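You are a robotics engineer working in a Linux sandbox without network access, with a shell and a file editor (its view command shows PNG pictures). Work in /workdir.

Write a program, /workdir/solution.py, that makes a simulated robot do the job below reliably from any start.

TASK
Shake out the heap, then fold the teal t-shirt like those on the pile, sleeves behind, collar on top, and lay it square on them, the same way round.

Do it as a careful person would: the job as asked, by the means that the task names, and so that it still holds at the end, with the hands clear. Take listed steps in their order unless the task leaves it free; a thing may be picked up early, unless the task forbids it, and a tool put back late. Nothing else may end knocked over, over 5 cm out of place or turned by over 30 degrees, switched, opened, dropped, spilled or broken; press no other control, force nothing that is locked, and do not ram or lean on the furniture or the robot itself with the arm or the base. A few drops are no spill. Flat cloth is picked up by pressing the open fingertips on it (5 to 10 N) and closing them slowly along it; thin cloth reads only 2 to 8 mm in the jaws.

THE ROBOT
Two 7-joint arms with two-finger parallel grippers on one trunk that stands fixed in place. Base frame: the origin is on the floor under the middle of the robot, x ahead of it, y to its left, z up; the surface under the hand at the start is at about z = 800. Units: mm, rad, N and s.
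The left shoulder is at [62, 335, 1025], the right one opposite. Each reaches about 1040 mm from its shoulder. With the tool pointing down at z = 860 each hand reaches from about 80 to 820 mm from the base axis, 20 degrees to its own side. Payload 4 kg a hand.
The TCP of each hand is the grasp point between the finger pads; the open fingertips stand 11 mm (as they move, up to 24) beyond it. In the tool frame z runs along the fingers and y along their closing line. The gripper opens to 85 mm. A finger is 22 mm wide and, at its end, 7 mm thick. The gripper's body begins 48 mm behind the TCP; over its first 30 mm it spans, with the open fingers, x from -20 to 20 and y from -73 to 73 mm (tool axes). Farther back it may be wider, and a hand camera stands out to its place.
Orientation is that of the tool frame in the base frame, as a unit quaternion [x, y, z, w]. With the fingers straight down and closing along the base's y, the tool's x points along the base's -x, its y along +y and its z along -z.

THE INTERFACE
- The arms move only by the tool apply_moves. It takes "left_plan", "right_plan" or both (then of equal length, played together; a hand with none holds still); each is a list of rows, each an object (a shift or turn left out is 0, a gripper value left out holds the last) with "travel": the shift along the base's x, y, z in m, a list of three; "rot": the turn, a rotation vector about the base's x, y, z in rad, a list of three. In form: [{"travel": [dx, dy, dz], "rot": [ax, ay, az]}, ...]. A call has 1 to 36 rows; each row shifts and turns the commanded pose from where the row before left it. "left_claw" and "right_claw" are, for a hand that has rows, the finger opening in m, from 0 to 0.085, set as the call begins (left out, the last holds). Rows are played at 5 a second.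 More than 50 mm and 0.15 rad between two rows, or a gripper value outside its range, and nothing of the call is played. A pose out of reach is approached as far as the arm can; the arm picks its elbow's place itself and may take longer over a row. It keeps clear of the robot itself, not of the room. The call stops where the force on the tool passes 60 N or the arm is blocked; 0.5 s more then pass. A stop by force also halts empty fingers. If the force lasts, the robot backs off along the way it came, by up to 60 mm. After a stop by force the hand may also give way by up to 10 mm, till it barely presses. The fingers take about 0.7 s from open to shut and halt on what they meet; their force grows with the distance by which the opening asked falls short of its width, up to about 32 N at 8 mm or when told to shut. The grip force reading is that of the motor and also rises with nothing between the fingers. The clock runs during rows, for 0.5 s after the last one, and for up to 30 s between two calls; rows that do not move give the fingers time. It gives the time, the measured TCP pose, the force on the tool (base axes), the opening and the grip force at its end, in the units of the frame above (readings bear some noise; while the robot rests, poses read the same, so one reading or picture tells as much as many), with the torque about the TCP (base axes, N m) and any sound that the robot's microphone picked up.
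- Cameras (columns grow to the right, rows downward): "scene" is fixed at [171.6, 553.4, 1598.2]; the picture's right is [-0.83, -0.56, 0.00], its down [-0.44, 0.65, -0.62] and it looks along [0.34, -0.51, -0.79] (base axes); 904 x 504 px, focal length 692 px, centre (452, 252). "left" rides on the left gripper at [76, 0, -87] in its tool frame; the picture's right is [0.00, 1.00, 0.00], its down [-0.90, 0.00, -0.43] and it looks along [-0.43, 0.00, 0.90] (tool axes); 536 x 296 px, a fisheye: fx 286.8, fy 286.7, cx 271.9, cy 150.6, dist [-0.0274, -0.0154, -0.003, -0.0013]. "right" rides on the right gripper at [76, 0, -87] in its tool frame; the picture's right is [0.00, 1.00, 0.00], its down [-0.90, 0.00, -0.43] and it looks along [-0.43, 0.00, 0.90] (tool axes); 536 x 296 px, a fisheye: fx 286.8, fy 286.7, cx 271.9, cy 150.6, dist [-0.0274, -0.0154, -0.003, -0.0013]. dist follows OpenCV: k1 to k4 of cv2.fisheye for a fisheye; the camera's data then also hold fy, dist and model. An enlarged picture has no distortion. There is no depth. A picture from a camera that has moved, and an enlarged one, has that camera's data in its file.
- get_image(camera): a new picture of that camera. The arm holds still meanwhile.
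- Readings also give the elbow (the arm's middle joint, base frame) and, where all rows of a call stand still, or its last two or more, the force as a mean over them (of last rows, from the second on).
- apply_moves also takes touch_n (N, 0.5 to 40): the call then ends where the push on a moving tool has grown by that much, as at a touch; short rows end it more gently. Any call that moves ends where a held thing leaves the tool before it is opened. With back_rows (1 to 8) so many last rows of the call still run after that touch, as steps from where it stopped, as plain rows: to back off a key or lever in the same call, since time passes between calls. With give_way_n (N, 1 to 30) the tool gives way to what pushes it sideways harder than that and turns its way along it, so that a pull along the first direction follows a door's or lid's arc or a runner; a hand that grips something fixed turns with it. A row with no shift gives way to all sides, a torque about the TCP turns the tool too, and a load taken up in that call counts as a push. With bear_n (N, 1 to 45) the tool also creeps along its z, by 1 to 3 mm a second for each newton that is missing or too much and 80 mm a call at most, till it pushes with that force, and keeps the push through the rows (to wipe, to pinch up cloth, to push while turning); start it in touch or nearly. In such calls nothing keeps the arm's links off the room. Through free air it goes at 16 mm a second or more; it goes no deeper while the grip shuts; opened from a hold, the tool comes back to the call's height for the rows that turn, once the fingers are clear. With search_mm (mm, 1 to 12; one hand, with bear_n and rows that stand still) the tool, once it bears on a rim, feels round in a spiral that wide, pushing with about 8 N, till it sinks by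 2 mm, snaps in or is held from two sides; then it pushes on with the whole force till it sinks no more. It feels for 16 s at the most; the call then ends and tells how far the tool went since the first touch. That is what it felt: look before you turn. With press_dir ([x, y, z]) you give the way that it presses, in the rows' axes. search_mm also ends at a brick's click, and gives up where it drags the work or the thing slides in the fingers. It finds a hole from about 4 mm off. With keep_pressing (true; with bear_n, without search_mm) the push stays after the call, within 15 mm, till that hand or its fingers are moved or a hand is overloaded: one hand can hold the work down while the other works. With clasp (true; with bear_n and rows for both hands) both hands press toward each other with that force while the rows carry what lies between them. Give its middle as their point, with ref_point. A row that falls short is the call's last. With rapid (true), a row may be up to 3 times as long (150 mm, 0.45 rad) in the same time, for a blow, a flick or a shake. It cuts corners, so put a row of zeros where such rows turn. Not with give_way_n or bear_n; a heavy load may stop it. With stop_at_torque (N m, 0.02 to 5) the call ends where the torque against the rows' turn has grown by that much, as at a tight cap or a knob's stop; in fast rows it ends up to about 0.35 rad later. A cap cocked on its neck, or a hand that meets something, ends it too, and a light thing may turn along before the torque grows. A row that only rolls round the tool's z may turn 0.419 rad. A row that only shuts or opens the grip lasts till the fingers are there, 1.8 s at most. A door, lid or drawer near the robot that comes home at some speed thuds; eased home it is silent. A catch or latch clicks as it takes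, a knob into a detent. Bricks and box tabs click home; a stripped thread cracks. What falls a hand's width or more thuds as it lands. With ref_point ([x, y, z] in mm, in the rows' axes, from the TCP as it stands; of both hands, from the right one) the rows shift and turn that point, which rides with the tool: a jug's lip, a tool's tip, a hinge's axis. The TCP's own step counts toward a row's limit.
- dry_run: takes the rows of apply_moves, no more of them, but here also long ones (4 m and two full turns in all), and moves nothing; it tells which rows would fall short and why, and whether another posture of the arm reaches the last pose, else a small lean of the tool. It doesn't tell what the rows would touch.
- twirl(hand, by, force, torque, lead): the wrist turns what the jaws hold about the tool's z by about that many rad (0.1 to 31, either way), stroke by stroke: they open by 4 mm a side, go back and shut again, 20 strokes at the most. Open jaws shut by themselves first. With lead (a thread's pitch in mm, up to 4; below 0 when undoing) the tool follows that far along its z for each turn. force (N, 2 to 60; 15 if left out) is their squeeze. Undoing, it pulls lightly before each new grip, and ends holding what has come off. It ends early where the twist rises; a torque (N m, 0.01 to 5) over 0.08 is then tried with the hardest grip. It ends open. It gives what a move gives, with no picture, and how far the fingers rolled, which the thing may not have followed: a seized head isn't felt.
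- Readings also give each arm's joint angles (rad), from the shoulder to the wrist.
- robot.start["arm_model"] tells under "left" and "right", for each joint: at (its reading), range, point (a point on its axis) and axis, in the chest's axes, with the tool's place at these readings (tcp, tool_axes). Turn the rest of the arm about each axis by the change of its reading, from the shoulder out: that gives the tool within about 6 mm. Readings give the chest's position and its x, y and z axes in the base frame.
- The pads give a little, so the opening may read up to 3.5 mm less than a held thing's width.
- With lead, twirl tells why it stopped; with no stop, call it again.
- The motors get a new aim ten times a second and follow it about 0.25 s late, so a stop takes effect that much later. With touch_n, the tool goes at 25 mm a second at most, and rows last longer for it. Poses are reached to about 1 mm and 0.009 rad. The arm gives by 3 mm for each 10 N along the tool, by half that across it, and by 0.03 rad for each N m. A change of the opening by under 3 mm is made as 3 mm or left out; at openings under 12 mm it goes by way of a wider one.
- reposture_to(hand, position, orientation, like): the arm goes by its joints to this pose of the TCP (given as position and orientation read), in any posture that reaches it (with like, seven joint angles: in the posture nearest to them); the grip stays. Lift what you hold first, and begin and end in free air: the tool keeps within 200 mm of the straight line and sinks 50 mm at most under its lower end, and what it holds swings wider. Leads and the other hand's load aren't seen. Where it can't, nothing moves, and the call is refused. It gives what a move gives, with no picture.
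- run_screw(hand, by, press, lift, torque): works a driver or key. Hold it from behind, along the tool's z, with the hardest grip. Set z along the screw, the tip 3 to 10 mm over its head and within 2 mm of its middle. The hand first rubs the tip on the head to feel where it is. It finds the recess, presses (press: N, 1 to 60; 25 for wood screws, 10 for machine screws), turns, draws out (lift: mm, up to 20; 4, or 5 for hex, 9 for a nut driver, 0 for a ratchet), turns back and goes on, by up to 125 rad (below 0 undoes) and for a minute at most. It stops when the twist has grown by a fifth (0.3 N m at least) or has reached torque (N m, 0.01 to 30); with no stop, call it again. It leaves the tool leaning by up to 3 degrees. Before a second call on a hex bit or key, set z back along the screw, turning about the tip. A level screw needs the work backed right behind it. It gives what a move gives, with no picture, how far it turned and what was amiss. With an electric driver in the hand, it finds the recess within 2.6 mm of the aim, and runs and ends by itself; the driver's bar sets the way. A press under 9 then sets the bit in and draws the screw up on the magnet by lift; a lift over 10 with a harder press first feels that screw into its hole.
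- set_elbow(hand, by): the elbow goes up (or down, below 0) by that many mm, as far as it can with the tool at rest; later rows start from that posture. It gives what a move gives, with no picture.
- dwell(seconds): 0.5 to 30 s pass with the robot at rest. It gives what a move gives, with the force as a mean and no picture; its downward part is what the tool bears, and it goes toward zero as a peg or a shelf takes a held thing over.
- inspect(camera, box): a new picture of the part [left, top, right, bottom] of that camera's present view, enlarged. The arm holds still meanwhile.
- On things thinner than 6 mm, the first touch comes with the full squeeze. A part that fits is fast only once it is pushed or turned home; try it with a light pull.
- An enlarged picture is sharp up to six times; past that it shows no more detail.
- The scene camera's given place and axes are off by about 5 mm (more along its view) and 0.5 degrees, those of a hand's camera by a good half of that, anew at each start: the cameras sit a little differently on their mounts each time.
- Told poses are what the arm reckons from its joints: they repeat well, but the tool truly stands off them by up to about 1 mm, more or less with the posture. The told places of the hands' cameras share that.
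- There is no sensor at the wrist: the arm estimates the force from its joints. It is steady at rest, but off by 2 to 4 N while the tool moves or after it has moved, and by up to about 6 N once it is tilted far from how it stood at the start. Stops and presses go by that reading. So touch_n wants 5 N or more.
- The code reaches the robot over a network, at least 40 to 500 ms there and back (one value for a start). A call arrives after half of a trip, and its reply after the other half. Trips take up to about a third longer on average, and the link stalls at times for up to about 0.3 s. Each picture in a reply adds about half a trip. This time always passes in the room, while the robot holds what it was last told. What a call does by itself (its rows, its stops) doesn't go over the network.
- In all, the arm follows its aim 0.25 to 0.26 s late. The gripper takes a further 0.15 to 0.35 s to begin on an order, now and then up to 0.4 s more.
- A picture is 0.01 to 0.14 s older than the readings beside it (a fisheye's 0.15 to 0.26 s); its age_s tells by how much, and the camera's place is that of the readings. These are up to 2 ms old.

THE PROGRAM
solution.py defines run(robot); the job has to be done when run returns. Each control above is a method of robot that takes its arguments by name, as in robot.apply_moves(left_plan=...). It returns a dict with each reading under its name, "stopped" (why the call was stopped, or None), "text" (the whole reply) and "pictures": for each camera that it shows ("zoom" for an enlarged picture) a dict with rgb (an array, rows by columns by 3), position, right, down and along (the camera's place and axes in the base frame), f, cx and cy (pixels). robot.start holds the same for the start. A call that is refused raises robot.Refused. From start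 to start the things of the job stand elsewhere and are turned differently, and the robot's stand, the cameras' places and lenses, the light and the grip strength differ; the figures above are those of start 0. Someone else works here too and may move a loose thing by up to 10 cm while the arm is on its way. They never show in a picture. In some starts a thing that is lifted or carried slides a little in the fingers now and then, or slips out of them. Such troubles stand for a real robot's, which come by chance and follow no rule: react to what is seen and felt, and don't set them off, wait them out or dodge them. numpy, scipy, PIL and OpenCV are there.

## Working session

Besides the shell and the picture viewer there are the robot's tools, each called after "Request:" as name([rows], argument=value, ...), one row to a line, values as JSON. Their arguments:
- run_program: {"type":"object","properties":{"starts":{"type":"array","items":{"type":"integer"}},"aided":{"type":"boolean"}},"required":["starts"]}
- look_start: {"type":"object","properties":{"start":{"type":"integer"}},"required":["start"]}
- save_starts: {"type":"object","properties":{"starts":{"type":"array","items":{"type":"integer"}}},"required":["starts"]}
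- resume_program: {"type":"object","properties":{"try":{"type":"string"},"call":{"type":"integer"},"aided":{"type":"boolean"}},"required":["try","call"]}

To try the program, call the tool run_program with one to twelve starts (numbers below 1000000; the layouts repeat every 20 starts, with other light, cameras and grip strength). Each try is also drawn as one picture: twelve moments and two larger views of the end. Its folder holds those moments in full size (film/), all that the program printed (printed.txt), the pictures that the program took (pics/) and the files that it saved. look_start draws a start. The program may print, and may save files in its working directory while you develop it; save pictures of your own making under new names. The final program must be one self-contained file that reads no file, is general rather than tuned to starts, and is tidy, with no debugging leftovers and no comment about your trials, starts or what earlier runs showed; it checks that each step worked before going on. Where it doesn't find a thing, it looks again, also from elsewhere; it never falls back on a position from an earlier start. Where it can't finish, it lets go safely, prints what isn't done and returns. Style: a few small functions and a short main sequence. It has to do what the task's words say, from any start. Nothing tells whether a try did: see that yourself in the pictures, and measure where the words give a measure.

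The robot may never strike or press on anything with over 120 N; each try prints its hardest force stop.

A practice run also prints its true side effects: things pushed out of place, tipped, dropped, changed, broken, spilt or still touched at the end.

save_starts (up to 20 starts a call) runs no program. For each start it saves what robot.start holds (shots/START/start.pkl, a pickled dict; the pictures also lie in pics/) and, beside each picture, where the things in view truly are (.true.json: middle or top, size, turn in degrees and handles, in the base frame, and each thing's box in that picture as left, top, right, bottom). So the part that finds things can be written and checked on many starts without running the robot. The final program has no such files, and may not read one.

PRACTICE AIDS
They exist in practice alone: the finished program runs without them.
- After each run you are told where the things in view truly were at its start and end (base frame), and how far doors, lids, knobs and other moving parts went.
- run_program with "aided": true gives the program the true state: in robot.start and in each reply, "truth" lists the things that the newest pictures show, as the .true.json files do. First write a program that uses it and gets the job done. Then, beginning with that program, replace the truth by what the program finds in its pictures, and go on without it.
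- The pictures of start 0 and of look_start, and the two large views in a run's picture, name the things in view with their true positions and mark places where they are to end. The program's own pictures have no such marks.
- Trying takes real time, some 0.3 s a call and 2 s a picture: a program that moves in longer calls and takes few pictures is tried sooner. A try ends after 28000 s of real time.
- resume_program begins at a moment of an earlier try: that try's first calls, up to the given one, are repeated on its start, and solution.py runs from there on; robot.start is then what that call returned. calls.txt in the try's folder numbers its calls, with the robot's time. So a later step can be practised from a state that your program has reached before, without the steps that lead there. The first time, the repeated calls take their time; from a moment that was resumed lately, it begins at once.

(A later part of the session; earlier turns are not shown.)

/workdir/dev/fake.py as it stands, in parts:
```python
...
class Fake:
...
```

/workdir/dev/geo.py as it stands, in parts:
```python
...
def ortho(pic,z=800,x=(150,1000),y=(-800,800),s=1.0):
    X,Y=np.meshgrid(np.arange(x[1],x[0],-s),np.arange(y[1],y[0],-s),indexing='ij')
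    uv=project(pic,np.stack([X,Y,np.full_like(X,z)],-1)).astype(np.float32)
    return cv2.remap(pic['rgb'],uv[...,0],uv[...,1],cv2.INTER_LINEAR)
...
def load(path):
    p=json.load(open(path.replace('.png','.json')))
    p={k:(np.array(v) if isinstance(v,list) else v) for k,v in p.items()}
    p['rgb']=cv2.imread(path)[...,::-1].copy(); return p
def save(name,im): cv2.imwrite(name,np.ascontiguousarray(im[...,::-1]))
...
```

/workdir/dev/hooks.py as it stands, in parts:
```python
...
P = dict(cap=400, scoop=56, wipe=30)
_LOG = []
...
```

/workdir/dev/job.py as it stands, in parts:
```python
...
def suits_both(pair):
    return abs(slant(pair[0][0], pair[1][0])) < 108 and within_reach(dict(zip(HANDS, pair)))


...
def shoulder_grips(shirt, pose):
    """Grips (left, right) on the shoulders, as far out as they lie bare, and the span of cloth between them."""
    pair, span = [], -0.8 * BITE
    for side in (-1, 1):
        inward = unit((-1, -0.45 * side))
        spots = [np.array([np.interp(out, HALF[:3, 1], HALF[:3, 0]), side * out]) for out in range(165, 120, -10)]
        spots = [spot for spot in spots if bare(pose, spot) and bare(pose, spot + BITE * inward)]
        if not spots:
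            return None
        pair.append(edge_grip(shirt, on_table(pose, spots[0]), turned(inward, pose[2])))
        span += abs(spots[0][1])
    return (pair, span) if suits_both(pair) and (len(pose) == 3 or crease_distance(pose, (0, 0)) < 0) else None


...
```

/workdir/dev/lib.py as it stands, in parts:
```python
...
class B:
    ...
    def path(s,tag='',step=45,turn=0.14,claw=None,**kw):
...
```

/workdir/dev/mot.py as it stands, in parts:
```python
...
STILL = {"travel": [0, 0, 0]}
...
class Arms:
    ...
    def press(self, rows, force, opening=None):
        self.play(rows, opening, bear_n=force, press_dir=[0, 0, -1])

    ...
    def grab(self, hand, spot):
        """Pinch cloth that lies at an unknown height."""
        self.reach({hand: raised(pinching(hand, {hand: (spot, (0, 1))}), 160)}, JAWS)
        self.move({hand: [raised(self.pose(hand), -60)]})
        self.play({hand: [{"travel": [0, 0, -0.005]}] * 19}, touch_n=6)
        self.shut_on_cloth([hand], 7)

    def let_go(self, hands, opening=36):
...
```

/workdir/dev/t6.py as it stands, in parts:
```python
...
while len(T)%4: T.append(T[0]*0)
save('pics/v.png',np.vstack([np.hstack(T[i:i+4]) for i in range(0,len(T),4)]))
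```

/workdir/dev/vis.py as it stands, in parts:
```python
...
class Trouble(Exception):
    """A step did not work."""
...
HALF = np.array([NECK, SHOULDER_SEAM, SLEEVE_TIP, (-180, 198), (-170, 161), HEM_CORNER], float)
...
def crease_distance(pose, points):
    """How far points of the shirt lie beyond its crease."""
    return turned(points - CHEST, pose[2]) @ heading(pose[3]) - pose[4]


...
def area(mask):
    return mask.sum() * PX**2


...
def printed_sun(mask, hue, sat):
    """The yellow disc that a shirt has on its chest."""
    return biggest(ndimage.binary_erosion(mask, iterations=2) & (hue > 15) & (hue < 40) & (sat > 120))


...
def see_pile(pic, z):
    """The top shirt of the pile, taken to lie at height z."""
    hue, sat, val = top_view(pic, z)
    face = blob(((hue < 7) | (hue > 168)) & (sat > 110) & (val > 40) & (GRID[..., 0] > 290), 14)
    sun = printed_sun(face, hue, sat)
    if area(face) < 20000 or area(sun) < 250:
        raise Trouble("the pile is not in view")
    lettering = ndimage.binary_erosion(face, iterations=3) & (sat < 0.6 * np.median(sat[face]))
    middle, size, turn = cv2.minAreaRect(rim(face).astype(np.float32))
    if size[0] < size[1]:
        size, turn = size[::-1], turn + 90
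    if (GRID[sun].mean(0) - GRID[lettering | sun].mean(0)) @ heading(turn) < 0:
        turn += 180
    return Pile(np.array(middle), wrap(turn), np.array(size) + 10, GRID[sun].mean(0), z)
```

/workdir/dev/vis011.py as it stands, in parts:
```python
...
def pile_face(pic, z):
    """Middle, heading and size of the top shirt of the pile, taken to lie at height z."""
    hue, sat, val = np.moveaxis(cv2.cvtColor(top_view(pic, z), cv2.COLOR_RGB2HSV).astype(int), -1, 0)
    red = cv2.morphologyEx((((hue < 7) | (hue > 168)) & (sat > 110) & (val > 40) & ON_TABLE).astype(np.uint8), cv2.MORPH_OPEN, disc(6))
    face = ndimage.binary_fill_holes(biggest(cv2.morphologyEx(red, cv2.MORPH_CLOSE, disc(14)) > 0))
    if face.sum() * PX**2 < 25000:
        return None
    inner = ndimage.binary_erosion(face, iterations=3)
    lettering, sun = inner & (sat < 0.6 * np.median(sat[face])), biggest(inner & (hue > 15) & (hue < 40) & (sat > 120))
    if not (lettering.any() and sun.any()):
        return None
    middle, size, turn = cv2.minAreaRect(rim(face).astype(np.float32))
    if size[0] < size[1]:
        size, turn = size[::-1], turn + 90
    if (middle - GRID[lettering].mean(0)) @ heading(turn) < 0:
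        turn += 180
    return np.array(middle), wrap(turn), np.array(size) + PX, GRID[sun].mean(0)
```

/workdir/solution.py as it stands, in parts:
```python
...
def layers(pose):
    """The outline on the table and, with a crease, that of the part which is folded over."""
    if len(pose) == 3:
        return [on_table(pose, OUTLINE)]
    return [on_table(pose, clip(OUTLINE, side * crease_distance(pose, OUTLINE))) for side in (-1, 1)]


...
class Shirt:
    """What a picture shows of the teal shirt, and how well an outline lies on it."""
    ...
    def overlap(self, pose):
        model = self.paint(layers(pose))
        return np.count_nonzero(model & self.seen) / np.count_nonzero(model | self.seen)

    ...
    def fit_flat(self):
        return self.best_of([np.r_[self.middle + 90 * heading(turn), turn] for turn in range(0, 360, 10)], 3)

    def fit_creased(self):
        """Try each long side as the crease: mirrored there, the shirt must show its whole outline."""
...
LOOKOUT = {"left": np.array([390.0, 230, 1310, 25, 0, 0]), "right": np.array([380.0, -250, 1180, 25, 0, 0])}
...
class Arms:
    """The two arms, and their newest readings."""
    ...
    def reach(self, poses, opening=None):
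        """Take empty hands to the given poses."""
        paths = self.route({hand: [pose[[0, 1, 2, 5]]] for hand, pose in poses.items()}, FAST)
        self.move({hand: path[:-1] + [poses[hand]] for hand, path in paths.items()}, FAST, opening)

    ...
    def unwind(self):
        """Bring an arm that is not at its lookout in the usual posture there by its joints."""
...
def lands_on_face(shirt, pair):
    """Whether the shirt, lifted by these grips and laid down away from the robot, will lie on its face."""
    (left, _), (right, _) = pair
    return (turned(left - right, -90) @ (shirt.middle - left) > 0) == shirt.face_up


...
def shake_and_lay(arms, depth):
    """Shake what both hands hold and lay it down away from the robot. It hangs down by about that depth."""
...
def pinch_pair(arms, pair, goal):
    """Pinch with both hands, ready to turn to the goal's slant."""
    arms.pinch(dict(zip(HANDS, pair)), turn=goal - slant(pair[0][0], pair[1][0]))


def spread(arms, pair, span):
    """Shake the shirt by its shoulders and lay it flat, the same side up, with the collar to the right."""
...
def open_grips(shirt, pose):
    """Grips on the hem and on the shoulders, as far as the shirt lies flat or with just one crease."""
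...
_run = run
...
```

```bash
cd /workdir; python3 - <<'EOF'
s=open('dev/vis.py').read()
old=s[s.index("    sun = printed_sun(face, hue, sat)\n    if area(face)"):s.index("    middle, size, turn = cv2.minAreaRect")]
new='''    sun = printed_sun(face, hue, sat)
    lettering = ndimage.binary_erosion(face, iterations=3) & (sat < 100)
    if area(face) < 20000 or area(sun) < 250 or area(lettering) < 100:
        raise Trouble("the pile is not in view")
'''
s=s.replace(old,new).replace("GRID[lettering | sun].mean(0)","GRID[lettering].mean(0)")
open('dev/vis.py','w').write(s)
s=open('dev/mot.py').read()
s=s.replace('''* 19}, touch_n=6)
''','''* 19}, touch_n=6)
        self.press({hand: [STILL] * 6}, 7)
''')
open('dev/mot.py','w').write(s)
EOF
cat > dev/build.sh <<'EOF'
cd /workdir; cat dev/vis.py dev/mot.py dev/job.py dev/hooks.py dev/${1:-e8}.py > solution.py
EOF
sh dev/build.sh; ls runs/011_start5/pics/*zoom.png | xargs -n1 basename | tr '\n' ' '
cat > dev/t8.py <<'EOF'
import sys,glob,os; sys.path.insert(0,'/workdir/dev'); sys.path.insert(0,'/workdir')
from geo import load,save
from fake import Fake
import solution
from solution import *
def lg(*a):
    if a and str(a[0]).startswith('#') and len(sys.argv)>1: print(str(a[0])[:150])
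    solution._LOG.append("")
    if a and not str(a[0]).startswith(('#',' ')): print(*a)
solution.log=lg; solution.close_view=lambda a:None; P["cap"]=1e9
class F(Fake):
    seq=[7,21,37,54,72,90,103,116,135,128,131,159]
    def inspect(s,camera,box):
        return dict(s.s,pictures={'zoom':load(f'/workdir/runs/011_start5/pics/{s.seq.pop(0):03d}_zoom.png')})
solution.DIAGONAL=530
solution.DIAGONAL=560
import builtins
n=[0]; _b=solution.between
def eg(shirt,hand,origin,_e=solution.end_grip):
    n[0]+=1
    if n[0]==3: solution.DIAGONAL=0
    return _e(shirt,hand,origin)
solution.end_grip=eg
solution._run(F(5))
EOF
python3 dev/t8.py v
```

```text
007_zoom.png 021_zoom.png 037_zoom.png 054_zoom.png 072_zoom.png 090_zoom.png 091_zoom.png 103_zoom.png 104_zoom.png 116_zoom.png 117_zoom.png 129_zoom.png 132_zoom.png 135_zoom.png 136_zoom.png 162_zoom.png #1 t=0.0 w=0 repostu unwind<<module> L[508, 391, 1086, 0, 0, -180] f[0, 0, 0] o85.1 R[380, -250, 1180, 25, 0, 0] f[0, 0, 0] o85.1
#2 t=0.0 w=0 repostu unwind<<module> L[390, 230, 1310, 25, 0, 0] f[0, 0, 0] o85.1 R[380, -250, 1180, 25, 0, 0] f[0, 0, 0] o85.1
#3 t=0.9 w=0 apply_m reach<withdraw L[390, 230, 1310, 25, 0, 0] f[0, 0, 0] o85.0 R[380, -250, 1180, 25, 0, 0] f[0, 0, 0] o85.0
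#4 t=0.9 w=0 dwell picture<look L[390, 230, 1310, 25, 0, 0] f[0, 0, 0] o85.0 R[380, -250, 1180, 25, 0, 0] f[0, 0, 0] o85.0
#5 t=0.9 w=0 inspect picture<look L[390, 230, 1310, 25, 0, 0] f[0, 0, 0] o85.0 R[380, -250, 1180, 25, 0, 0] f[0, 0, 0] o85.0
#6 t=2.4 w=0 apply_m park<shake_out L[270, 540, 1100, 0, 0, 0] f[0, 0, 0] o85.0 R[380, -250, 1180, 25, 0, 0] f[0, 0, 0] o85.0
#7 t=4.3 w=0 apply_m reach<grab L[270, 540, 1100, 0, 0, 0] f[0, 0, 0] o85.0 R[494, 128, 960, 0, 0, 0] f[0, 0, 0] o40.0
#8 t=5.4 w=0 apply_m grab<shake_out L[270, 540, 1100, 0, 0, 0] f[0, 0, 0] o85.0 R[494, 128, 900, 0, 0, 0] f[0, 0, 0] o40.0
#9 t=9.9 w=0 apply_m grab<shake_out L[270, 540, 1100, 0, 0, 0] f[0, 0, 0] o85.0 R[494, 128, 805, 0, 0, 0] f[0, 0, 0] o40.0
#10 t=11.8 w=0 apply_m grab<shake_out L[270, 540, 1100, 0, 0, 0] f[0, 0, 0] o85.0 R[494, 128, 805, 0, 0, 0] f[0, 0, 0] o40.0
#11 t=12.7 w=0 apply_m shut_on_cloth<grab L[270, 540, 1100, 0, 0, 0] f[0, 0, 0] o85.0 R[494, 128, 805, 0, 0, 0] f[0, 0, 0] o2.5
OP shake_out right 2.5
#12 t=15.2 w=0 apply_m hang_and_drag<shake_out L[270, 540, 1100, 0, 0, 0] f[0, 0, 0] o85.0 R[480, 360, 1400, 37, 62, 0] f[0, 0, 0] o2.5
#13 t=17.5 w=0 apply_m shake<hang_and_drag L[270, 540, 1100, 0, 0, 0] f[0, 0, 0] o85.0 R[480, 360, 1400, 37, 62, 0] f[0, 0, 0] o2.5
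#14 t=20.8 w=0 apply_m hang_and_drag<shake_out L[270, 540, 1100, 0, 0, 0] f[0, 0, 0] o85.0 R[480, -80, 875, 0, 0, 0] f[0, 0, 0] o2.5
#15 t=22.3 w=0 apply_m reach<shake_out L[390, 380, 1250, 25, 0, 0] f[0, 0, 0] o85.0 R[480, -80, 875, 0, 0, 0] f[0, 0, 0] o2.5
#16 t=22.3 w=0 dwell picture<shake_out L[390, 380, 1250, 25, 0, 0] f[0, 0, 0] o85.0 R[480, -80, 875, 0, 0, 0] f[0, 0, 0] o2.5
#17 t=22.3 w=0 inspect picture<shake_out L[390, 380, 1250, 25, 0, 0] f[0, 0, 0] o85.0 R[480, -80, 875, 0, 0, 0] f[0, 0, 0] o2.5
#18 t=24.2 w=0 apply_m reach<set_down L[569, 182, 890, 0, 0, -7] f[0, 0, 0] o40.0 R[480, -80, 875, 0, 0, 0] f[0, 0, 0] o2.5
#19 t=25.5 w=0 apply_m set_down<pinch L[569, 182, 807, 0, 0, -7] f[0, 0, 0] o40.0 R[480, -80, 875, 0, 0, 0] f[0, 0, 0] o2.5
#20 t=27.4 w=0 apply_m set_down<pinch L[569, 182, 807, 0, 0, -7] f[0, 0, 0] o40.0 R[480, -80, 875, 0, 0, 0] f[0, 0, 0] o2.5
#21 t=28.3 w=0 apply_m shut_on_cloth<pinch L[569, 182, 807, 0, 0, -7] f[0, 0, 0] o2.5 R[480, -80, 875, 0, 0, 0] f[0, 0, 0] o2.5
SPAN 285 2.5
#22 t=29.2 w=0 apply_m let_go<shake_out L[569, 182, 807, 0, 0, -7] f[0, 0, 0] o2.5 R[480, -80, 875, 0, 0, 0] f[0, 0, 0] o36.0
#23 t=30.3 w=0 apply_m let_go<shake_out L[569, 182, 807, 0, 0, -7] f[0, 0, 0] o2.5 R[480, -80, 945, 0, 0, 0] f[0, 0, 0] o36.0
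#24 t=31.6 w=0 apply_m park<shake_out L[569, 182, 807, 0, 0, -7] f[0, 0, 0] o2.5 R[400, -250, 1150, 0, 0, 0] f[0, 0, 0] o36.0
#25 t=33.9 w=0 apply_m hang_and_drag<shake_out L[480, 100, 1400, 33, -19, 0] f[0, 0, 0] o2.5 R[400, -250, 1150, 0, 0, 0] f[0, 0, 0] o36.0
#26 t=36.2 w=0 apply_m shake<hang_and_drag L[480, 100, 1400, 33, -19, 0] f[0, 0, 0] o2.5 R[400, -250, 1150, 0, 0, 0] f[0, 0, 0] o36.0
#27 t=39.9 w=0 apply_m hang_and_drag<shake_out L[480, 540, 875, 0, 0, 0] f[0, 0, 0] o2.5 R[400, -250, 1150, 0, 0, 0] f[0, 0, 0] o36.0
#28 t=41.6 w=0 apply_m reach<shake_out L[480, 540, 875, 0, 0, 0] f[0, 0, 0] o2.5 R[390, 80, 1250, 25, 0, 0] f[0, 0, 0] o85.0
#29 t=41.6 w=0 dwell picture<shake_out L[480, 540, 875, 0, 0, 0] f[0, 0, 0] o2.5 R[390, 80, 1250, 25, 0, 0] f[0, 0, 0] o85.0
#30 t=41.6 w=0 inspect picture<shake_out L[480, 540, 875, 0, 0, 0] f[0, 0, 0] o2.5 R[390, 80, 1250, 25, 0, 0] f[0, 0, 0] o85.0
#31 t=43.3 w=0 apply_m reach<set_down L[480, 540, 875, 0, 0, 0] f[0, 0, 0] o2.5 R[478, 3, 890, 0, 0, -31] f[0, 0, 0] o40.0
#32 t=44.6 w=0 apply_m set_down<pinch L[480, 540, 875, 0, 0, 0] f[0, 0, 0] o2.5 R[478, 3, 807, 0, 0, -31] f[0, 0, 0] o40.0
#33 t=46.5 w=0 apply_m set_down<pinch L[480, 540, 875, 0, 0, 0] f[0, 0, 0] o2.5 R[478, 3, 807, 0, 0, -31] f[0, 0, 0] o40.0
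#34 t=47.4 w=0 apply_m shut_on_cloth<pinch L[480, 540, 875, 0, 0, 0] f[0, 0, 0] o2.5 R[478, 3, 807, 0, 0, -31] f[0, 0, 0] o2.5
SPAN 541 2.5
#35 t=48.3 w=0 apply_m let_go<shake_out L[480, 540, 875, 0, 0, 0] f[0, 0, 0] o36.0 R[478, 3, 807, 0, 0, -31] f[0, 0, 0] o2.5
#36 t=49.4 w=0 apply_m let_go<shake_out L[480, 540, 945, 0, 0, 0] f[0, 0, 0] o36.0 R[478, 3, 807, 0, 0, -31] f[0, 0, 0] o2.5
#37 t=50.7 w=0 apply_m park<shake_out L[270, 540, 1100, 0, 0, 0] f[0, 0, 0] o36.0 R[478, 3, 807, 0, 0, -31] f[0, 0, 0] o2.5
#38 t=53.2 w=0 apply_m hang_and_drag<shake_out L[270, 540, 1100, 0, 0, 0] f[0, 0, 0] o36.0 R[480, 360, 1400, 37, 62, 0] f[0, 0, 0] o2.5
#39 t=55.5 w=0 apply_m shake<hang_and_drag L[270, 540, 1100, 0, 0, 0] f[0, 0, 0] o36.0 R[480, 360, 1400, 37, 62, 0] f[0, 0, 0] o2.5
#40 t=59.6 w=0 apply_m hang_and_drag<shake_out L[270, 540, 1100, 0, 0, 0] f[0, 0, 0] o36.0 R[480, -80, 875, 0, 0, 0] f[0, 0, 0] o2.5
#41 t=61.1 w=0 apply_m reach<shake_out L[390, 380, 1250, 25, 0, 0] f[0, 0, 0] o85.0 R[480, -80, 875, 0, 0, 0] f[0, 0, 0] o2.5
#42 t=61.1 w=0 dwell picture<shake_out L[390, 380, 1250, 25, 0, 0] f[0, 0, 0] o85.0 R[480, -80, 875, 0, 0, 0] f[0, 0, 0] o2.5
#43 t=61.1 w=0 inspect picture<shake_out L[390, 380, 1250, 25, 0, 0] f[0, 0, 0] o85.0 R[480, -80, 875, 0, 0, 0] f[0, 0, 0] o2.5
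#44 t=62.8 w=0 apply_m reach<set_down L[489, 474, 890, 0, 0, 7] f[0, 0, 0] o40.0 R[480, -80, 875, 0, 0, 0] f[0, 0, 0] o2.5
#45 t=64.1 w=0 apply_m set_down<pinch L[489, 474, 807, 0, 0, 7] f[0, 0, 0] o40.0 R[480, -80, 875, 0, 0, 0] f[0, 0, 0] o2.5
#46 t=66.0 w=0 apply_m set_down<pinch L[489, 474, 807, 0, 0, 7] f[0, 0, 0] o40.0 R[480, -80, 875, 0, 0, 0] f[0, 0, 0] o2.5
#47 t=66.9 w=0 apply_m shut_on_cloth<pinch L[489, 474, 807, 0, 0, 7] f[0, 0, 0] o2.5 R[480, -80, 875, 0, 0, 0] f[0, 0, 0] o2.5
SPAN 558 2.5
#48 t=69.2 w=0 apply_m carry_pair<hoist L[440, 509, 1300, 16, 8, 8] f[0, 0, 0] o2.5 R[440, -49, 1300, 16, 12, 1] f[0, 0, 0] o2.5
#49 t=70.1 w=0 apply_m stretch<shake_and_lay L[440, 519, 1300, 16, 8, 8] f[0, 0, 0] o2.5 R[440, -59, 1300, 16, 12, 1] f[0, 0, 0] o2.5
STRETCHED 578
#50 t=71.0 w=0 apply_m carry_pair<shake_and_lay L[430, 513, 1300, 16, 8, 8] f[0, 0, 0] o2.5 R[430, -53, 1300, 16, 12, 1] f[0, 0, 0] o2.5
#51 t=73.3 w=0 apply_m shake<shake_and_lay L[430, 513, 1300, 16, 8, 8] f[0, 0, 0] o2.5 R[430, -53, 1300, 16, 12, 1] f[0, 0, 0] o2.5
#52 t=77.6 w=0 apply_m carry_pair<shake_and_lay L[702, 513, 812, 0, 0, 8] f[0, 0, 0] o2.5 R[702, -53, 812, 4, 2, 1] f[0, 0, 0] o2.5
#53 t=78.5 w=0 apply_m let_go<shake_and_lay L[702, 513, 812, 0, 0, 8] f[0, 0, 0] o36.0 R[702, -53, 812, 4, 2, 1] f[0, 0, 0] o36.0
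#54 t=79.6 w=0 apply_m let_go<shake_and_lay L[702, 513, 882, 0, 0, 8] f[0, 0, 0] o36.0 R[702, -53, 882, 5, 2, 1] f[0, 0, 0] o36.0
#55 t=81.7 w=0 apply_m reach<withdraw L[390, 230, 1310, 25, 0, 0] f[0, 0, 0] o85.0 R[380, -250, 1180, 25, 0, 0] f[0, 0, 0] o85.0
#56 t=81.7 w=0 dwell picture<look L[390, 230, 1310, 25, 0, 0] f[0, 0, 0] o85.0 R[380, -250, 1180, 25, 0, 0] f[0, 0, 0] o85.0
#57 t=81.7 w=0 inspect picture<look L[390, 230, 1310, 25, 0, 0] f[0, 0, 0] o85.0 R[380, -250, 1180, 25, 0, 0] f[0, 0, 0] o85.0
FIT 88868 False 0.622 [556. 294. 140.]
CREASED 0.959 [593. 301. 141.  -0. 126.]
#58 t=84.8 w=1 apply_m reach<set_down L[636, 433, 890, 0, 0, -153] f[0, 0, 0] o40.0 R[464, 210, 893, 4, 15, -105] f[0, 0, 0] o40.0
#59 t=86.1 w=1 apply_m set_down<pinch L[636, 433, 807, 0, 0, -153] f[0, 0, 0] o40.0 R[464, 210, 810, 4, 15, -105] f[0, 0, 0] o40.0
#60 t=88.0 w=1 apply_m set_down<pinch L[636, 433, 807, 0, 0, -153] f[0, 0, 0] o40.0 R[464, 210, 810, 4, 15, -105] f[0, 0, 0] o40.0
#61 t=88.9 w=1 apply_m shut_on_cloth<pinch L[636, 433, 807, 0, 0, -153] f[0, 0, 0] o2.5 R[464, 210, 810, 4, 15, -105] f[0, 0, 0] o2.5
OP spread 278 2.5 2.5
#62 t=91.6 w=1 apply_m carry_pair<hoist L[440, 369, 1300, 18, 2, -116] f[0, 0, 0] o2.5 R[440, 91, 1300, 20, 22, -67] f[0, 0, 0] o2.5
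#63 t=93.9 w=1 apply_m shake<spread L[440, 369, 1300, 18, 2, -116] f[0, 0, 0] o2.5 R[440, 91, 1300, 20, 22, -67] f[0, 0, 0] o2.5
#64 t=98.2 w=1 apply_m carry_pair<spread L[386, 420, 1170, 25, 7, -26] f[0, 0, 0] o2.5 R[664, 420, 1170, 45, 56, 23] f[0, 0, 0] o2.5
#65 t=101.9 w=1 apply_m carry_pair<spread L[386, 60, 808, 20, -17, -26] f[0, 0, 0] o2.5 R[664, 60, 808, 5, 3, 23] f[0, 0, 0] o2.5
#66 t=102.8 w=1 apply_m let_go<spread L[386, 60, 808, 20, -17, -26] f[0, 0, 0] o40.0 R[664, 60, 808, 5, 3, 23] f[0, 0, 0] o40.0
#67 t=103.9 w=1 apply_m let_go<spread L[386, 60, 878, 20, -17, -26] f[0, 0, 0] o40.0 R[664, 60, 878, 8, 5, 23] f[0, 0, 0] o40.0
#68 t=105.8 w=1 apply_m reach<withdraw L[390, 230, 1310, 25, 0, 0] f[0, 0, 0] o85.0 R[380, -250, 1180, 25, 0, 0] f[0, 0, 0] o85.0
#69 t=105.8 w=1 dwell picture<look L[390, 230, 1310, 25, 0, 0] f[0, 0, 0] o85.0 R[380, -250, 1180, 25, 0, 0] f[0, 0, 0] o85.0
#70 t=105.8 w=1 inspect picture<look L[390, 230, 1310, 25, 0, 0] f[0, 0, 0] o85.0 R[380, -250, 1180, 25, 0, 0] f[0, 0, 0] o85.0
FIT 135888 False 0.939 [522. 101. 264.]
#71 t=108.7 w=1 apply_m reach<set_down L[702, 373, 890, 0, 4, -96] f[0, 0, 0] o40.0 R[749, 97, 898, 4, 44, 84] f[0, 0, 0] o40.0
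#72 t=110.0 w=1 apply_m set_down<pinch L[702, 373, 807, 0, 4, -96] f[0, 0, 0] o40.0 R[749, 97, 815, 4, 44, 84] f[0, 0, 0] o40.0
#73 t=111.9 w=1 apply_m set_down<pinch L[702, 373, 807, 0, 4, -96] f[0, 0, 0] o40.0 R[749, 97, 815, 4, 44, 84] f[0, 0, 0] o40.0
#74 t=112.8 w=1 apply_m shut_on_cloth<pinch L[702, 373, 807, 0, 4, -96] f[0, 0, 0] o2.5 R[749, 97, 815, 4, 44, 84] f[0, 0, 0] o2.5
FOLD 1 [92. 92.] [236.  89.] 2.5 2.5
#75 t=116.5 w=1 apply_m fold_over<fold_side L[614, 382, 817, 0, 0, -96] f[0, 0, 0] o2.5 R[514, 120, 825, 7, 7, 84] f[0, 0, 0] o2.5
#76 t=117.4 w=1 apply_m let_go<fold_over L[614, 382, 817, 0, 0, -96] f[0, 0, 0] o28.0 R[514, 120, 825, 7, 7, 84] f[0, 0, 0] o28.0
#77 t=118.5 w=1 apply_m let_go<fold_over L[614, 382, 887, 0, 0, -96] f[0, 0, 0] o28.0 R[514, 120, 895, 7, 7, 84] f[0, 0, 0] o28.0
#78 t=121.2 w=1 apply_m reach<withdraw L[390, 230, 1310, 25, 0, 0] f[0, 0, 0] o85.0 R[380, -250, 1180, 25, 0, 0] f[0, 0, 0] o85.0
#79 t=121.2 w=1 dwell picture<look L[390, 230, 1310, 25, 0, 0] f[0, 0, 0] o85.0 R[380, -250, 1180, 25, 0, 0] f[0, 0, 0] o85.0
#80 t=121.2 w=1 inspect picture<look L[390, 230, 1310, 25, 0, 0] f[0, 0, 0] o85.0 R[380, -250, 1180, 25, 0, 0] f[0, 0, 0] o85.0
FIRST 0.946 [531. 102. 263. 354.  96.]
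#81 t=123.9 w=1 apply_m reach<set_down L[418, 403, 890, 0, 0, -97] f[0, 0, 0] o40.0 R[339, 164, 891, 1, 8, 83] f[0, 0, 0] o40.0
#82 t=125.2 w=1 apply_m set_down<pinch L[418, 403, 807, 0, 0, -97] f[0, 0, 0] o40.0 R[339, 164, 808, 1, 8, 83] f[0, 0, 0] o40.0
#83 t=127.1 w=1 apply_m set_down<pinch L[418, 403, 807, 0, 0, -97] f[0, 0, 0] o40.0 R[339, 164, 808, 1, 8, 83] f[0, 0, 0] o40.0
#84 t=128.0 w=1 apply_m shut_on_cloth<pinch L[418, 403, 807, 0, 0, -97] f[0, 0, 0] o2.5 R[339, 164, 808, 1, 8, 83] f[0, 0, 0] o2.5
FOLD -1 [85. 94.] [195.  82.] 2.5 2.5
#85 t=130.3 w=1 apply_m fold_over<fold_side L[499, 393, 817, 4, 1, -97] f[0, 0, 0] o2.5 R[533, 139, 818, 0, 0, 83] f[0, 0, 0] o2.5
#86 t=131.2 w=1 apply_m let_go<fold_over L[499, 393, 817, 4, 1, -97] f[0, 0, 0] o28.0 R[533, 139, 818, 0, 0, 83] f[0, 0, 0] o28.0
#87 t=132.3 w=1 apply_m let_go<fold_over L[499, 393, 887, 4, 1, -97] f[0, 0, 0] o28.0 R[533, 139, 888, 1, 1, 83] f[0, 0, 0] o28.0
#88 t=135.0 w=1 apply_m reach<withdraw L[390, 230, 1310, 25, 0, 0] f[0, 0, 0] o85.0 R[380, -250, 1180, 25, 0, 0] f[0, 0, 0] o85.0
#89 t=135.0 w=1 dwell picture<look L[390, 230, 1310, 25, 0, 0] f[0, 0, 0] o85.0 R[380, -250, 1180, 25, 0, 0] f[0, 0, 0] o85.0
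#90 t=135.0 w=1 inspect picture<look L[390, 230, 1310, 25, 0, 0] f[0, 0, 0] o85.0 R[380, -250, 1180, 25, 0, 0] f[0, 0, 0] o85.0
STRIP [522. 108. 265.] [428. 198.] 0.942
#91 t=137.7 w=1 apply_m reach<set_down L[625, 420, 890, 0, 0, -5] f[0, 0, 0] o40.0 R[482, 434, 898, 39, 21, 28] f[0, 0, 0] o40.0
#92 t=139.0 w=1 apply_m set_down<pinch L[625, 420, 807, 0, 0, -5] f[0, 0, 0] o40.0 R[482, 434, 815, 39, 21, 28] f[0, 0, 0] o40.0
#93 t=140.9 w=1 apply_m set_down<pinch L[625, 420, 807, 0, 0, -5] f[0, 0, 0] o40.0 R[482, 434, 815, 39, 21, 28] f[0, 0, 0] o40.0
#94 t=141.8 w=1 apply_m shut_on_cloth<pinch L[625, 420, 807, 0, 0, -5] f[0, 0, 0] o2.5 R[482, 434, 815, 39, 21, 28] f[0, 0, 0] o2.5
HEM [336. 337.] 2.5 2.5
#95 t=146.1 w=1 apply_m fold_over<fold_hem L[595, 85, 823, 0, 0, -5] f[0, 0, 0] o2.5 R[452, 98, 831, 17, 19, 28] f[0, 0, 0] o2.5
#96 t=147.0 w=1 apply_m let_go<fold_over L[595, 85, 823, 0, 0, -5] f[0, 0, 0] o28.0 R[452, 98, 831, 17, 19, 28] f[0, 0, 0] o28.0
#97 t=148.1 w=1 apply_m let_go<fold_over L[595, 85, 893, 0, 0, -5] f[0, 0, 0] o28.0 R[452, 98, 901, 17, 19, 28] f[0, 0, 0] o28.0
#98 t=150.0 w=1 apply_m reach<withdraw L[390, 230, 1310, 25, 0, 0] f[0, 0, 0] o85.0 R[380, -250, 1180, 25, 0, 0] f[0, 0, 0] o85.0
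#99 t=150.0 w=1 dwell picture<look L[390, 230, 1310, 25, 0, 0] f[0, 0, 0] o85.0 R[380, -250, 1180, 25, 0, 0] f[0, 0, 0] o85.0
#100 t=150.0 w=1 inspect picture<look L[390, 230, 1310, 25, 0, 0] f[0, 0, 0] o85.0 R[380, -250, 1180, 25, 0, 0] f[0, 0, 0] o85.0
BUNDLE [524. 113. 267.] [240. 202.] 0.899
#101 t=150.9 w=1 apply_m reach<find_pile L[390, 230, 1310, 25, 0, 0] f[0, 0, 0] o85.0 R[380, -180, 1180, 25, 0, 0] f[0, 0, 0] o85.0
#102 t=150.9 w=1 dwell picture<find_pile L[390, 230, 1310, 25, 0, 0] f[0, 0, 0] o85.0 R[380, -180, 1180, 25, 0, 0] f[0, 0, 0] o85.0Traceback (most recent call last):
  File "/workdir/dev/t8.py", line 24, in <module>
    solution._run(F(5))
    ~~~~~~~~~~~~~^^^^^^
  File "/workdir/solution.py", line 848, in run
    fold_and_stack(arms)
    ~~~~~~~~~~~~~~^^^^^^
  File "/workdir/solution.py", line 836, in fold_and_stack
    pile = find_pile(arms)
  File "/workdir/solution.py", line 766, in find_pile
    pics.append(arms.picture("right"))
                ~~~~~~~~~~~~^^^^^^^^^
  File "/workdir/solution.py", line 470, in picture
    return self.call("inspect", camera=hand, box=list(box))["pictures"]["zoom"]
           ~~~~~~~~~^^^^^^^^^^^^^^^^^^^^^^^^^^^^^^^^^^^^^^^
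  File "/workdir/solution.py", line 872, in _logged
    try: r = getattr(self.robot, name)(**args)
             ~~~~~~~~~~~~~~~~~~~~~~~~~^^^^^^^^
  File "/workdir/dev/t8.py", line 14, in inspect
    return dict(s.s,pictures={'zoom':load(f'/workdir/runs/011_start5/pics/{s.seq.pop(0):03d}_zoom.png')})
                                     ~~~~^^^^^^^^^^^^^^^^^^^^^^^^^^^^^^^^^^^^^^^^^^^^^^^^^^^^^^^^^^^^^^
  File "/workdir/dev/geo.py", line 39, in load
    p=json.load(open(path.replace('.png','.json')))
                ~~~~^^^^^^^^^^^^^^^^^^^^^^^^^^^^^^
FileNotFoundError: [Errno 2] No such file or directory: '/workdir/runs/011_start5/pics/128_zoom.json'
```

```bash
cd /workdir; sed -i 's/128,131,159/129,132,162/' dev/t8.py; python3 dev/t8.py v | tail -32 | cut -c1-170
cat > dev/t5.py <<'EOF'
import sys,glob,os,json,time; sys.path.insert(0,'dev'); sys.path.insert(0,'.')
from geo import load,save,ortho
from fake import Fake
from solution import *
import solution
solution.log=lambda *a: solution._LOG.append("")
solution.P["cap"]=1e9
T=[]
for n in sys.argv[2:]:
    s_,i=n.split(':'); f=f'runs/{sys.argv[1]}_start{s_}/pics/{i}_zoom.png'
    s=Shirt(load(f)); pose=s.fit_flat(); flat=s.overlap(pose); cp=s.fit_creased(); fit=s.overlap(cp)
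    hem,hold=open_grips(s,pose)
    sc=300/640; v=ortho(load(f),805,x=(260,860),y=(-90,550),s=1/sc).copy()
    q=lambda p:(int((550-p[1])*sc),int((860-p[0])*sc))
    for L in layers(pose if flat>0.87 else cp): cv2.polylines(v,[np.array([q(p) for p in L])],True,(255,255,0),1)
    use=hem and (not hold or s.face_up and lands_on_face(s,hem))
    g=hem if use else hold[0] if hold else []
    for (p,d),c in zip(g,[(255,0,0),(255,255,255)]): cv2.line(v,q(p-20*d),q(p+20*d),c,2)
    arms=Arms(Fake(1)); arms.unwind(); msg=''
    try:
        if use: pinch_pair(arms,g,0); shake_and_lay(arms,450); msg='H'+str(lands_on_face(s,hem))
        elif hold: spread(arms,*hold); msg=f'S{hold[1]:.0f}'
        arms.reach(LOOKOUT)
    except Trouble as e: msg=str(e)
    cv2.putText(v,f'{n} {fit:.2f} {flat:.2f} {int(s.face_up)} {msg}',(3,270),0,0.45,(255,255,255),1); T.append(v)
while len(T)%6: T.append(T[0]*0)
save('pics/v.png',np.vstack([np.hstack(T[i:i+6]) for i in range(0,len(T),6)]))
EOF
python3 dev/t5.py 011 11:135 11:151 14:137 14:153 2:166 2:151 2:072 2:090 3:073 3:152 6:074 8:151 11:072 13:152 14:073 13:135 8:106 8:184
```

```text
#102 t=150.9 w=2 dwell picture<find_pile L[390, 230, 1310, 25, 0, 0] f[0, 0, 0] o85.0 R[380, -180, 1180, 25, 0, 0] f[0, 0, 0] o85.0
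#103 t=150.9 w=2 inspect picture<find_pile L[390, 230, 1310, 25, 0, 0] f[0, 0, 0] o85.0 R[380, -180, 1180, 25, 0, 0] f[0, 0, 0] o85.0
#104 t=152.4 w=2 apply_m reach<find_pile L[390, 230, 1310, 25, 0, 0] f[0, 0, 0] o85.0 R[380, -320, 1180, 25, 0, 0] f[0, 0, 0] o85.0
#105 t=152.4 w=2 dwell picture<find_pile L[390, 230, 1310, 25, 0, 0] f[0, 0, 0] o85.0 R[380, -320, 1180, 25, 0, 0] f[0, 0, 0] o85.0
#106 t=152.4 w=2 inspect picture<find_pile L[390, 230, 1310, 25, 0, 0] f[0, 0, 0] o85.0 R[380, -320, 1180, 25, 0, 0] f[0, 0, 0] o85.0
PILE [[443.2, -218.0], -1.2, [227.7, 189.3], [431.7, -215.3], 842.6]
#107 t=154.3 w=2 apply_m reach<set_down L[452, 50, 895, 26, -1, -3] f[0, 0, 0] o56.0 R[599, 54, 890, 0, 0, -3] f[0, 0, 0] o56.0
#108 t=155.6 w=2 apply_m set_down<scoop L[452, 50, 825, 26, -1, -3] f[0, 0, 0] o56.0 R[599, 54, 820, 0, 0, -3] f[0, 0, 0] o56.0
#109 t=158.1 w=2 apply_m set_down<scoop L[452, 50, 825, 26, -1, -3] f[0, 0, 0] o56.0 R[599, 54, 820, 0, 0, -3] f[0, 0, 0] o56.0
#110 t=159.6 w=2 apply_m scoop<pick_up L[453, 64, 825, 26, -1, -3] f[0, 0, 0] o37.3 R[600, 68, 820, 0, 0, -3] f[0, 0, 0] o37.3
#111 t=161.1 w=2 apply_m scoop<pick_up L[454, 78, 825, 26, -1, -3] f[0, 0, 0] o18.7 R[601, 82, 820, 0, 0, -3] f[0, 0, 0] o18.7
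#112 t=162.0 w=2 apply_m shut_on_cloth<scoop L[454, 78, 825, 26, -1, -3] f[0, 0, 0] o2.5 R[601, 82, 820, 0, 0, -3] f[0, 0, 0] o2.5
PICK 56 2.5 2.5
#113 t=163.1 w=2 apply_m pick_up<fold_and_stack L[455, 108, 900, 26, -1, -3] f[0, 0, 0] o2.5 R[602, 112, 895, 0, 0, -3] f[0, 0, 0] o2.5
LIFTED 2.5 2.5
#114 t=165.4 w=2 apply_m carry_pair<lay_on_pile L[410, 197, 1117, 24, -10, -3] f[0, 0, 0] o2.5 R[567, 202, 1117, 21, 22, -3] f[0, 0, 0] o2.5
#115 t=165.4 w=2 get_ima debug_view<lay_on_pile L[410, 197, 1117, 24, -10, -3] f[0, 0, 0] o2.5 R[567, 202, 1117, 21, 22, -3] f[0, 0, 0] o2.5
#116 t=170.5 w=2 apply_m carry_pair<lay_on_pile L[315, -141, 1080, 0, 0, -96] f[0, 0, 0] o2.5 R[312, -298, 1080, 0, 0, -96] f[0, 0, 0] o2.5
#117 t=170.5 w=2 get_ima debug_view<lay_on_pile L[315, -141, 1080, 0, 0, -96] f[0, 0, 0] o2.5 R[312, -298, 1080, 0, 0, -96] f[0, 0, 0] o2.5
#118 t=174.0 w=2 apply_m carry_pair<lay_on_pile L[497, -145, 873, 0, 0, -96] f[0, 0, 0] o2.5 R[494, -302, 873, 0, 0, -96] f[0, 0, 0] o2.5
#119 t=175.9 w=2 apply_m lay_on_pile<fold_and_stack L[497, -145, 873, 0, 0, -96] f[0, 0, 0] o2.5 R[494, -302, 873, 0, 0, -96] f[0, 0, 0] o2.5
#120 t=175.9 w=2 get_ima debug_view<lay_on_pile L[497, -145, 873, 0, 0, -96] f[0, 0, 0] o2.5 R[494, -302, 873, 0, 0, -96] f[0, 0, 0] o2.5
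#121 t=176.8 w=2 apply_m lay_on_pile<fold_and_stack L[497, -145, 881, 0, 0, -96] f[0, 0, 0] o2.5 R[494, -302, 881, 0, 0, -96] f[0, 0, 0] o2.5
#122 t=177.7 w=2 apply_m lay_on_pile<fold_and_stack L[497, -145, 881, 0, 0, -96] f[0, 0, 0] o30.0 R[494, -302, 881, 0, 0, -96] f[0, 0, 0] o30.0
#123 t=179.0 w=2 apply_m lay_on_pile<fold_and_stack L[527, -145, 881, 0, 0, -96] f[0, 0, 0] o30.0 R[524, -302, 881, 0, 0, -96] f[0, 0, 0] o30.0
#124 t=179.9 w=2 apply_m let_go<lay_on_pile L[527, -145, 881, 0, 0, -96] f[0, 0, 0] o30.0 R[524, -302, 881, 0, 0, -96] f[0, 0, 0] o30.0
#125 t=181.0 w=2 apply_m let_go<lay_on_pile L[527, -145, 951, 3, -3, -96] f[0, 0, 0] o30.0 R[524, -302, 951, 0, 0, -96] f[0, 0, 0] o30.0
#126 t=183.1 w=2 apply_m reach<check_pile L[390, 230, 1310, 25, 0, 0] f[0, 0, 0] o85.0 R[403, -218, 1180, 25, 0, 0] f[0, 0, 0] o85.0
#127 t=183.1 w=2 dwell picture<check_pile L[390, 230, 1310, 25, 0, 0] f[0, 0, 0] o85.0 R[403, -218, 1180, 25, 0, 0] f[0, 0, 0] o85.0
#128 t=183.1 w=2 inspect picture<check_pile L[390, 230, 1310, 25, 0, 0] f[0, 0, 0] o85.0 R[403, -218, 1180, 25, 0, 0] f[0, 0, 0] o85.0
CHECK [[4.0, 12.0], [-1.0, 7.0]] [230. 209.] 0.867 224.0 [7. 7.]
The teal shirt lies folded on the pile.
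```

View /workdir/pics/v.png

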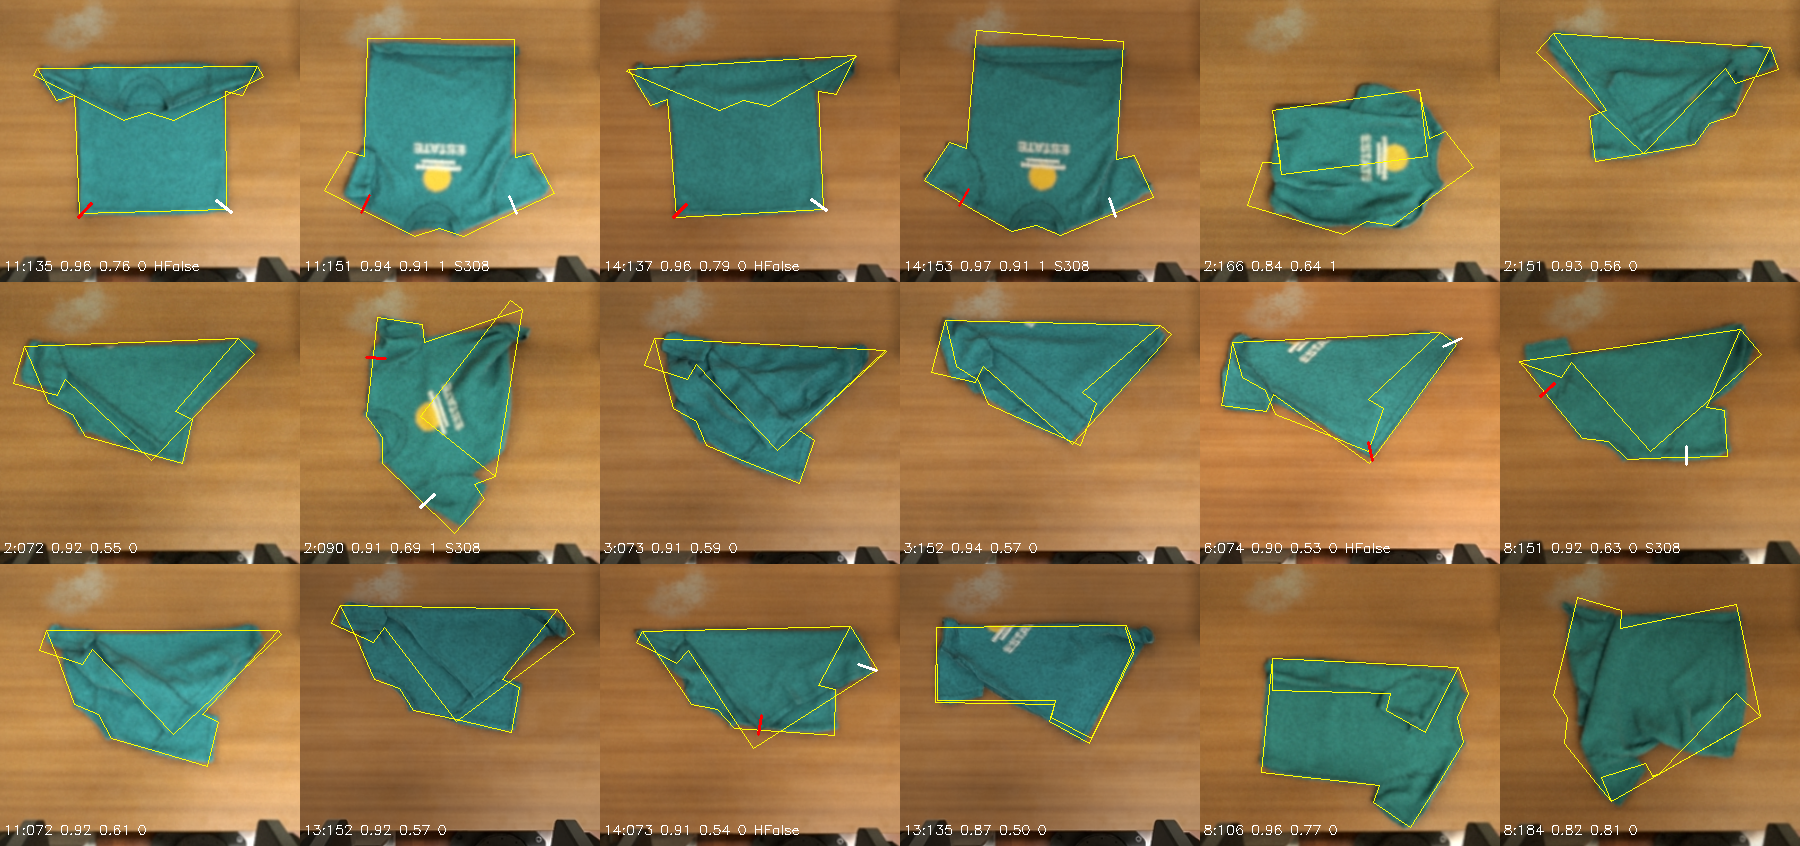

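```bash
cd /workdir; grep -A1 SHOULDERS /dev/null; for k in 0 1 2 3 4 5 6 7 8 11 13 14; do echo $k $(grep '^SHOULDERS\|^FIT\|^CREASED' runs/011_start$k/log.txt | grep -B1 -A1 SHOULDERS | cut -c1-24); done; sed -i 's/range(165, 120, -10)/range(165, 90, -10)/' dev/job.py; python3 - <<'EOF'
s=open('/workdir/dev/job.py').read()
s=s.replace('''    return (pair, span) if suits_both(pair) and (len(pose) == 3 or crease_distance(pose, (0, 0)) < 0) else None
''','''    mirrored = len(pose) > 3 and crease_distance(pose, (0, 0)) > 0
    return (pair, span) if span > 230 and suits_both(pair) and not mirrored else None
''')
open('/workdir/dev/job.py','w').write(s)
EOF
sh dev/build.sh; python3 dev/t5.py 011 2:151 2:072 3:073 3:152 11:072 13:152 14:073 6:092 1:075 0:073 7:074 8:106
```

```text
0 CREASED 0.962 [590. 293. SHOULDERS 288 2.5 3.1 FIT 135840 False 0.931 [ SHOULDERS 308 2.5 3.1 FIT 138324 False 0.96 [5
1 CREASED 0.938 [598. 284. SHOULDERS 268 3.1 2.9 FIT 130936 False 0.908 [ SHOULDERS 308 2.9 2.9 FIT 135960 False 0.938 [
2 CREASED 0.928 [663. 152. SHOULDERS 168 2.4 2.4 FIT 90124 True 0.639 [51
3
4 CREASED 0.961 [591. 286. SHOULDERS 288 2.3 2.7 FIT 135592 False 0.942 [
5 CREASED 0.959 [593. 301. SHOULDERS 278 2.2 3.0 FIT 135888 False 0.939 [
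6 CREASED 0.931 [640. 301. SHOULDERS 278 3.1 3.1 FIT 134332 False 0.929 [ SHOULDERS 308 2.7 3.1 FIT 136128 False 0.939 [
7 CREASED 0.947 [579. 303. SHOULDERS 298 2.3 2.7 FIT 137552 False 0.951 [
8 CREASED 0.966 [566. 309. SHOULDERS 308 3.2 3.2 FIT 137952 False 0.945 [
11 CREASED 0.922 [564. 357. SHOULDERS 308 3.2 2.8
13
14
```

View /workdir/pics/v.png

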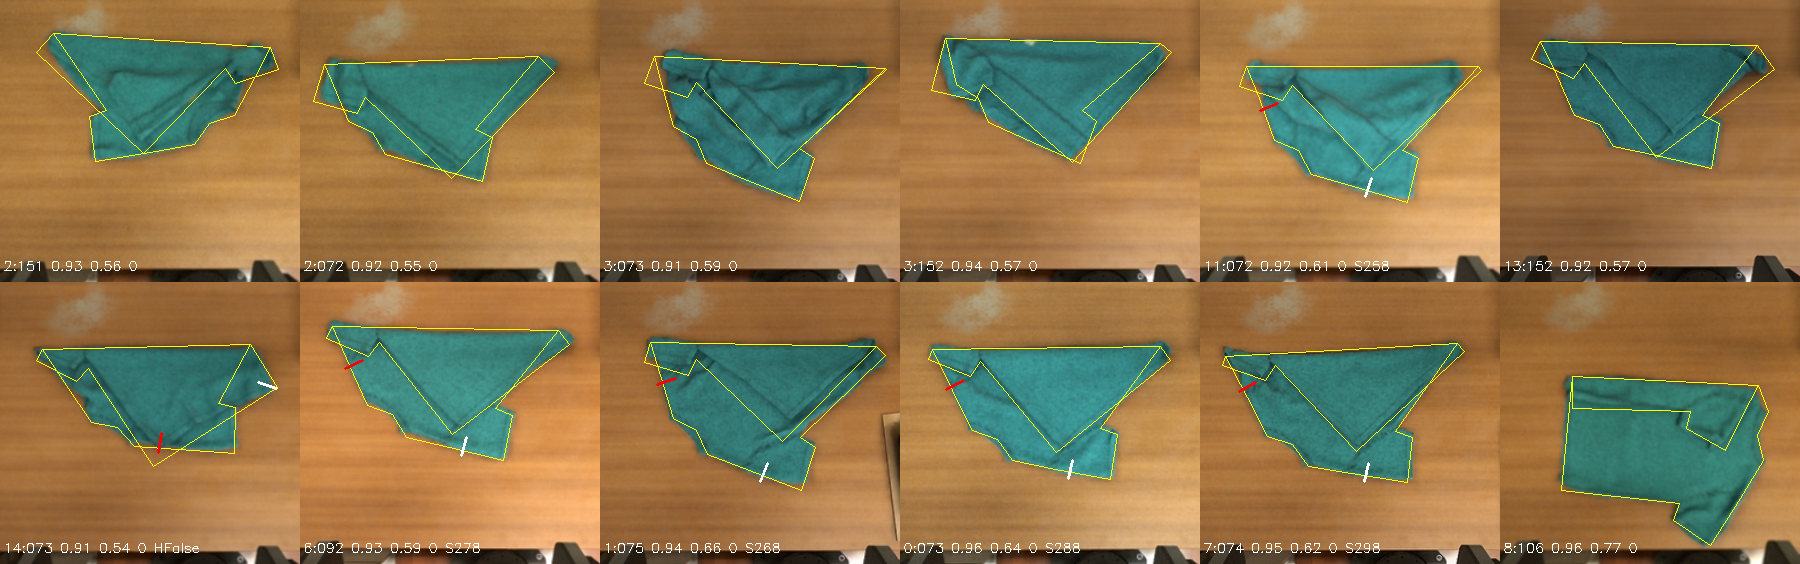

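```bash
cd /workdir; python3 - <<'EOF'
s=open('/workdir/dev/job.py').read()
s=s.replace('''        spots = [np.array([np.interp(out, HALF[:3, 1], HALF[:3, 0]), side * out]) for out in range(165, 90, -10)]
''','''        outs = sorted(range(95, 220, 10), key=lambda out: abs(out - 163))
        spots = [np.array([np.interp(out, HALF[:3, 1], HALF[:3, 0]), side * out]) for out in outs]
''').replace("on the shoulders, as far out as they lie bare,","on the shoulders, where they lie bare,")
open('/workdir/dev/job.py','w').write(s)
EOF
sh dev/build.sh; python3 dev/t5.py 011 2:151 2:072 3:073 3:152 11:072 13:152 14:073 6:092 1:075 0:073 7:074 8:106; python3 dev/t8.py | tail -3
```

```text
LIFTED 2.5 2.5
CHECK [[4.0, 12.0], [-1.0, 7.0]] [230. 209.] 0.867 224.0 [7. 7.]
The teal shirt lies folded on the pile.
```

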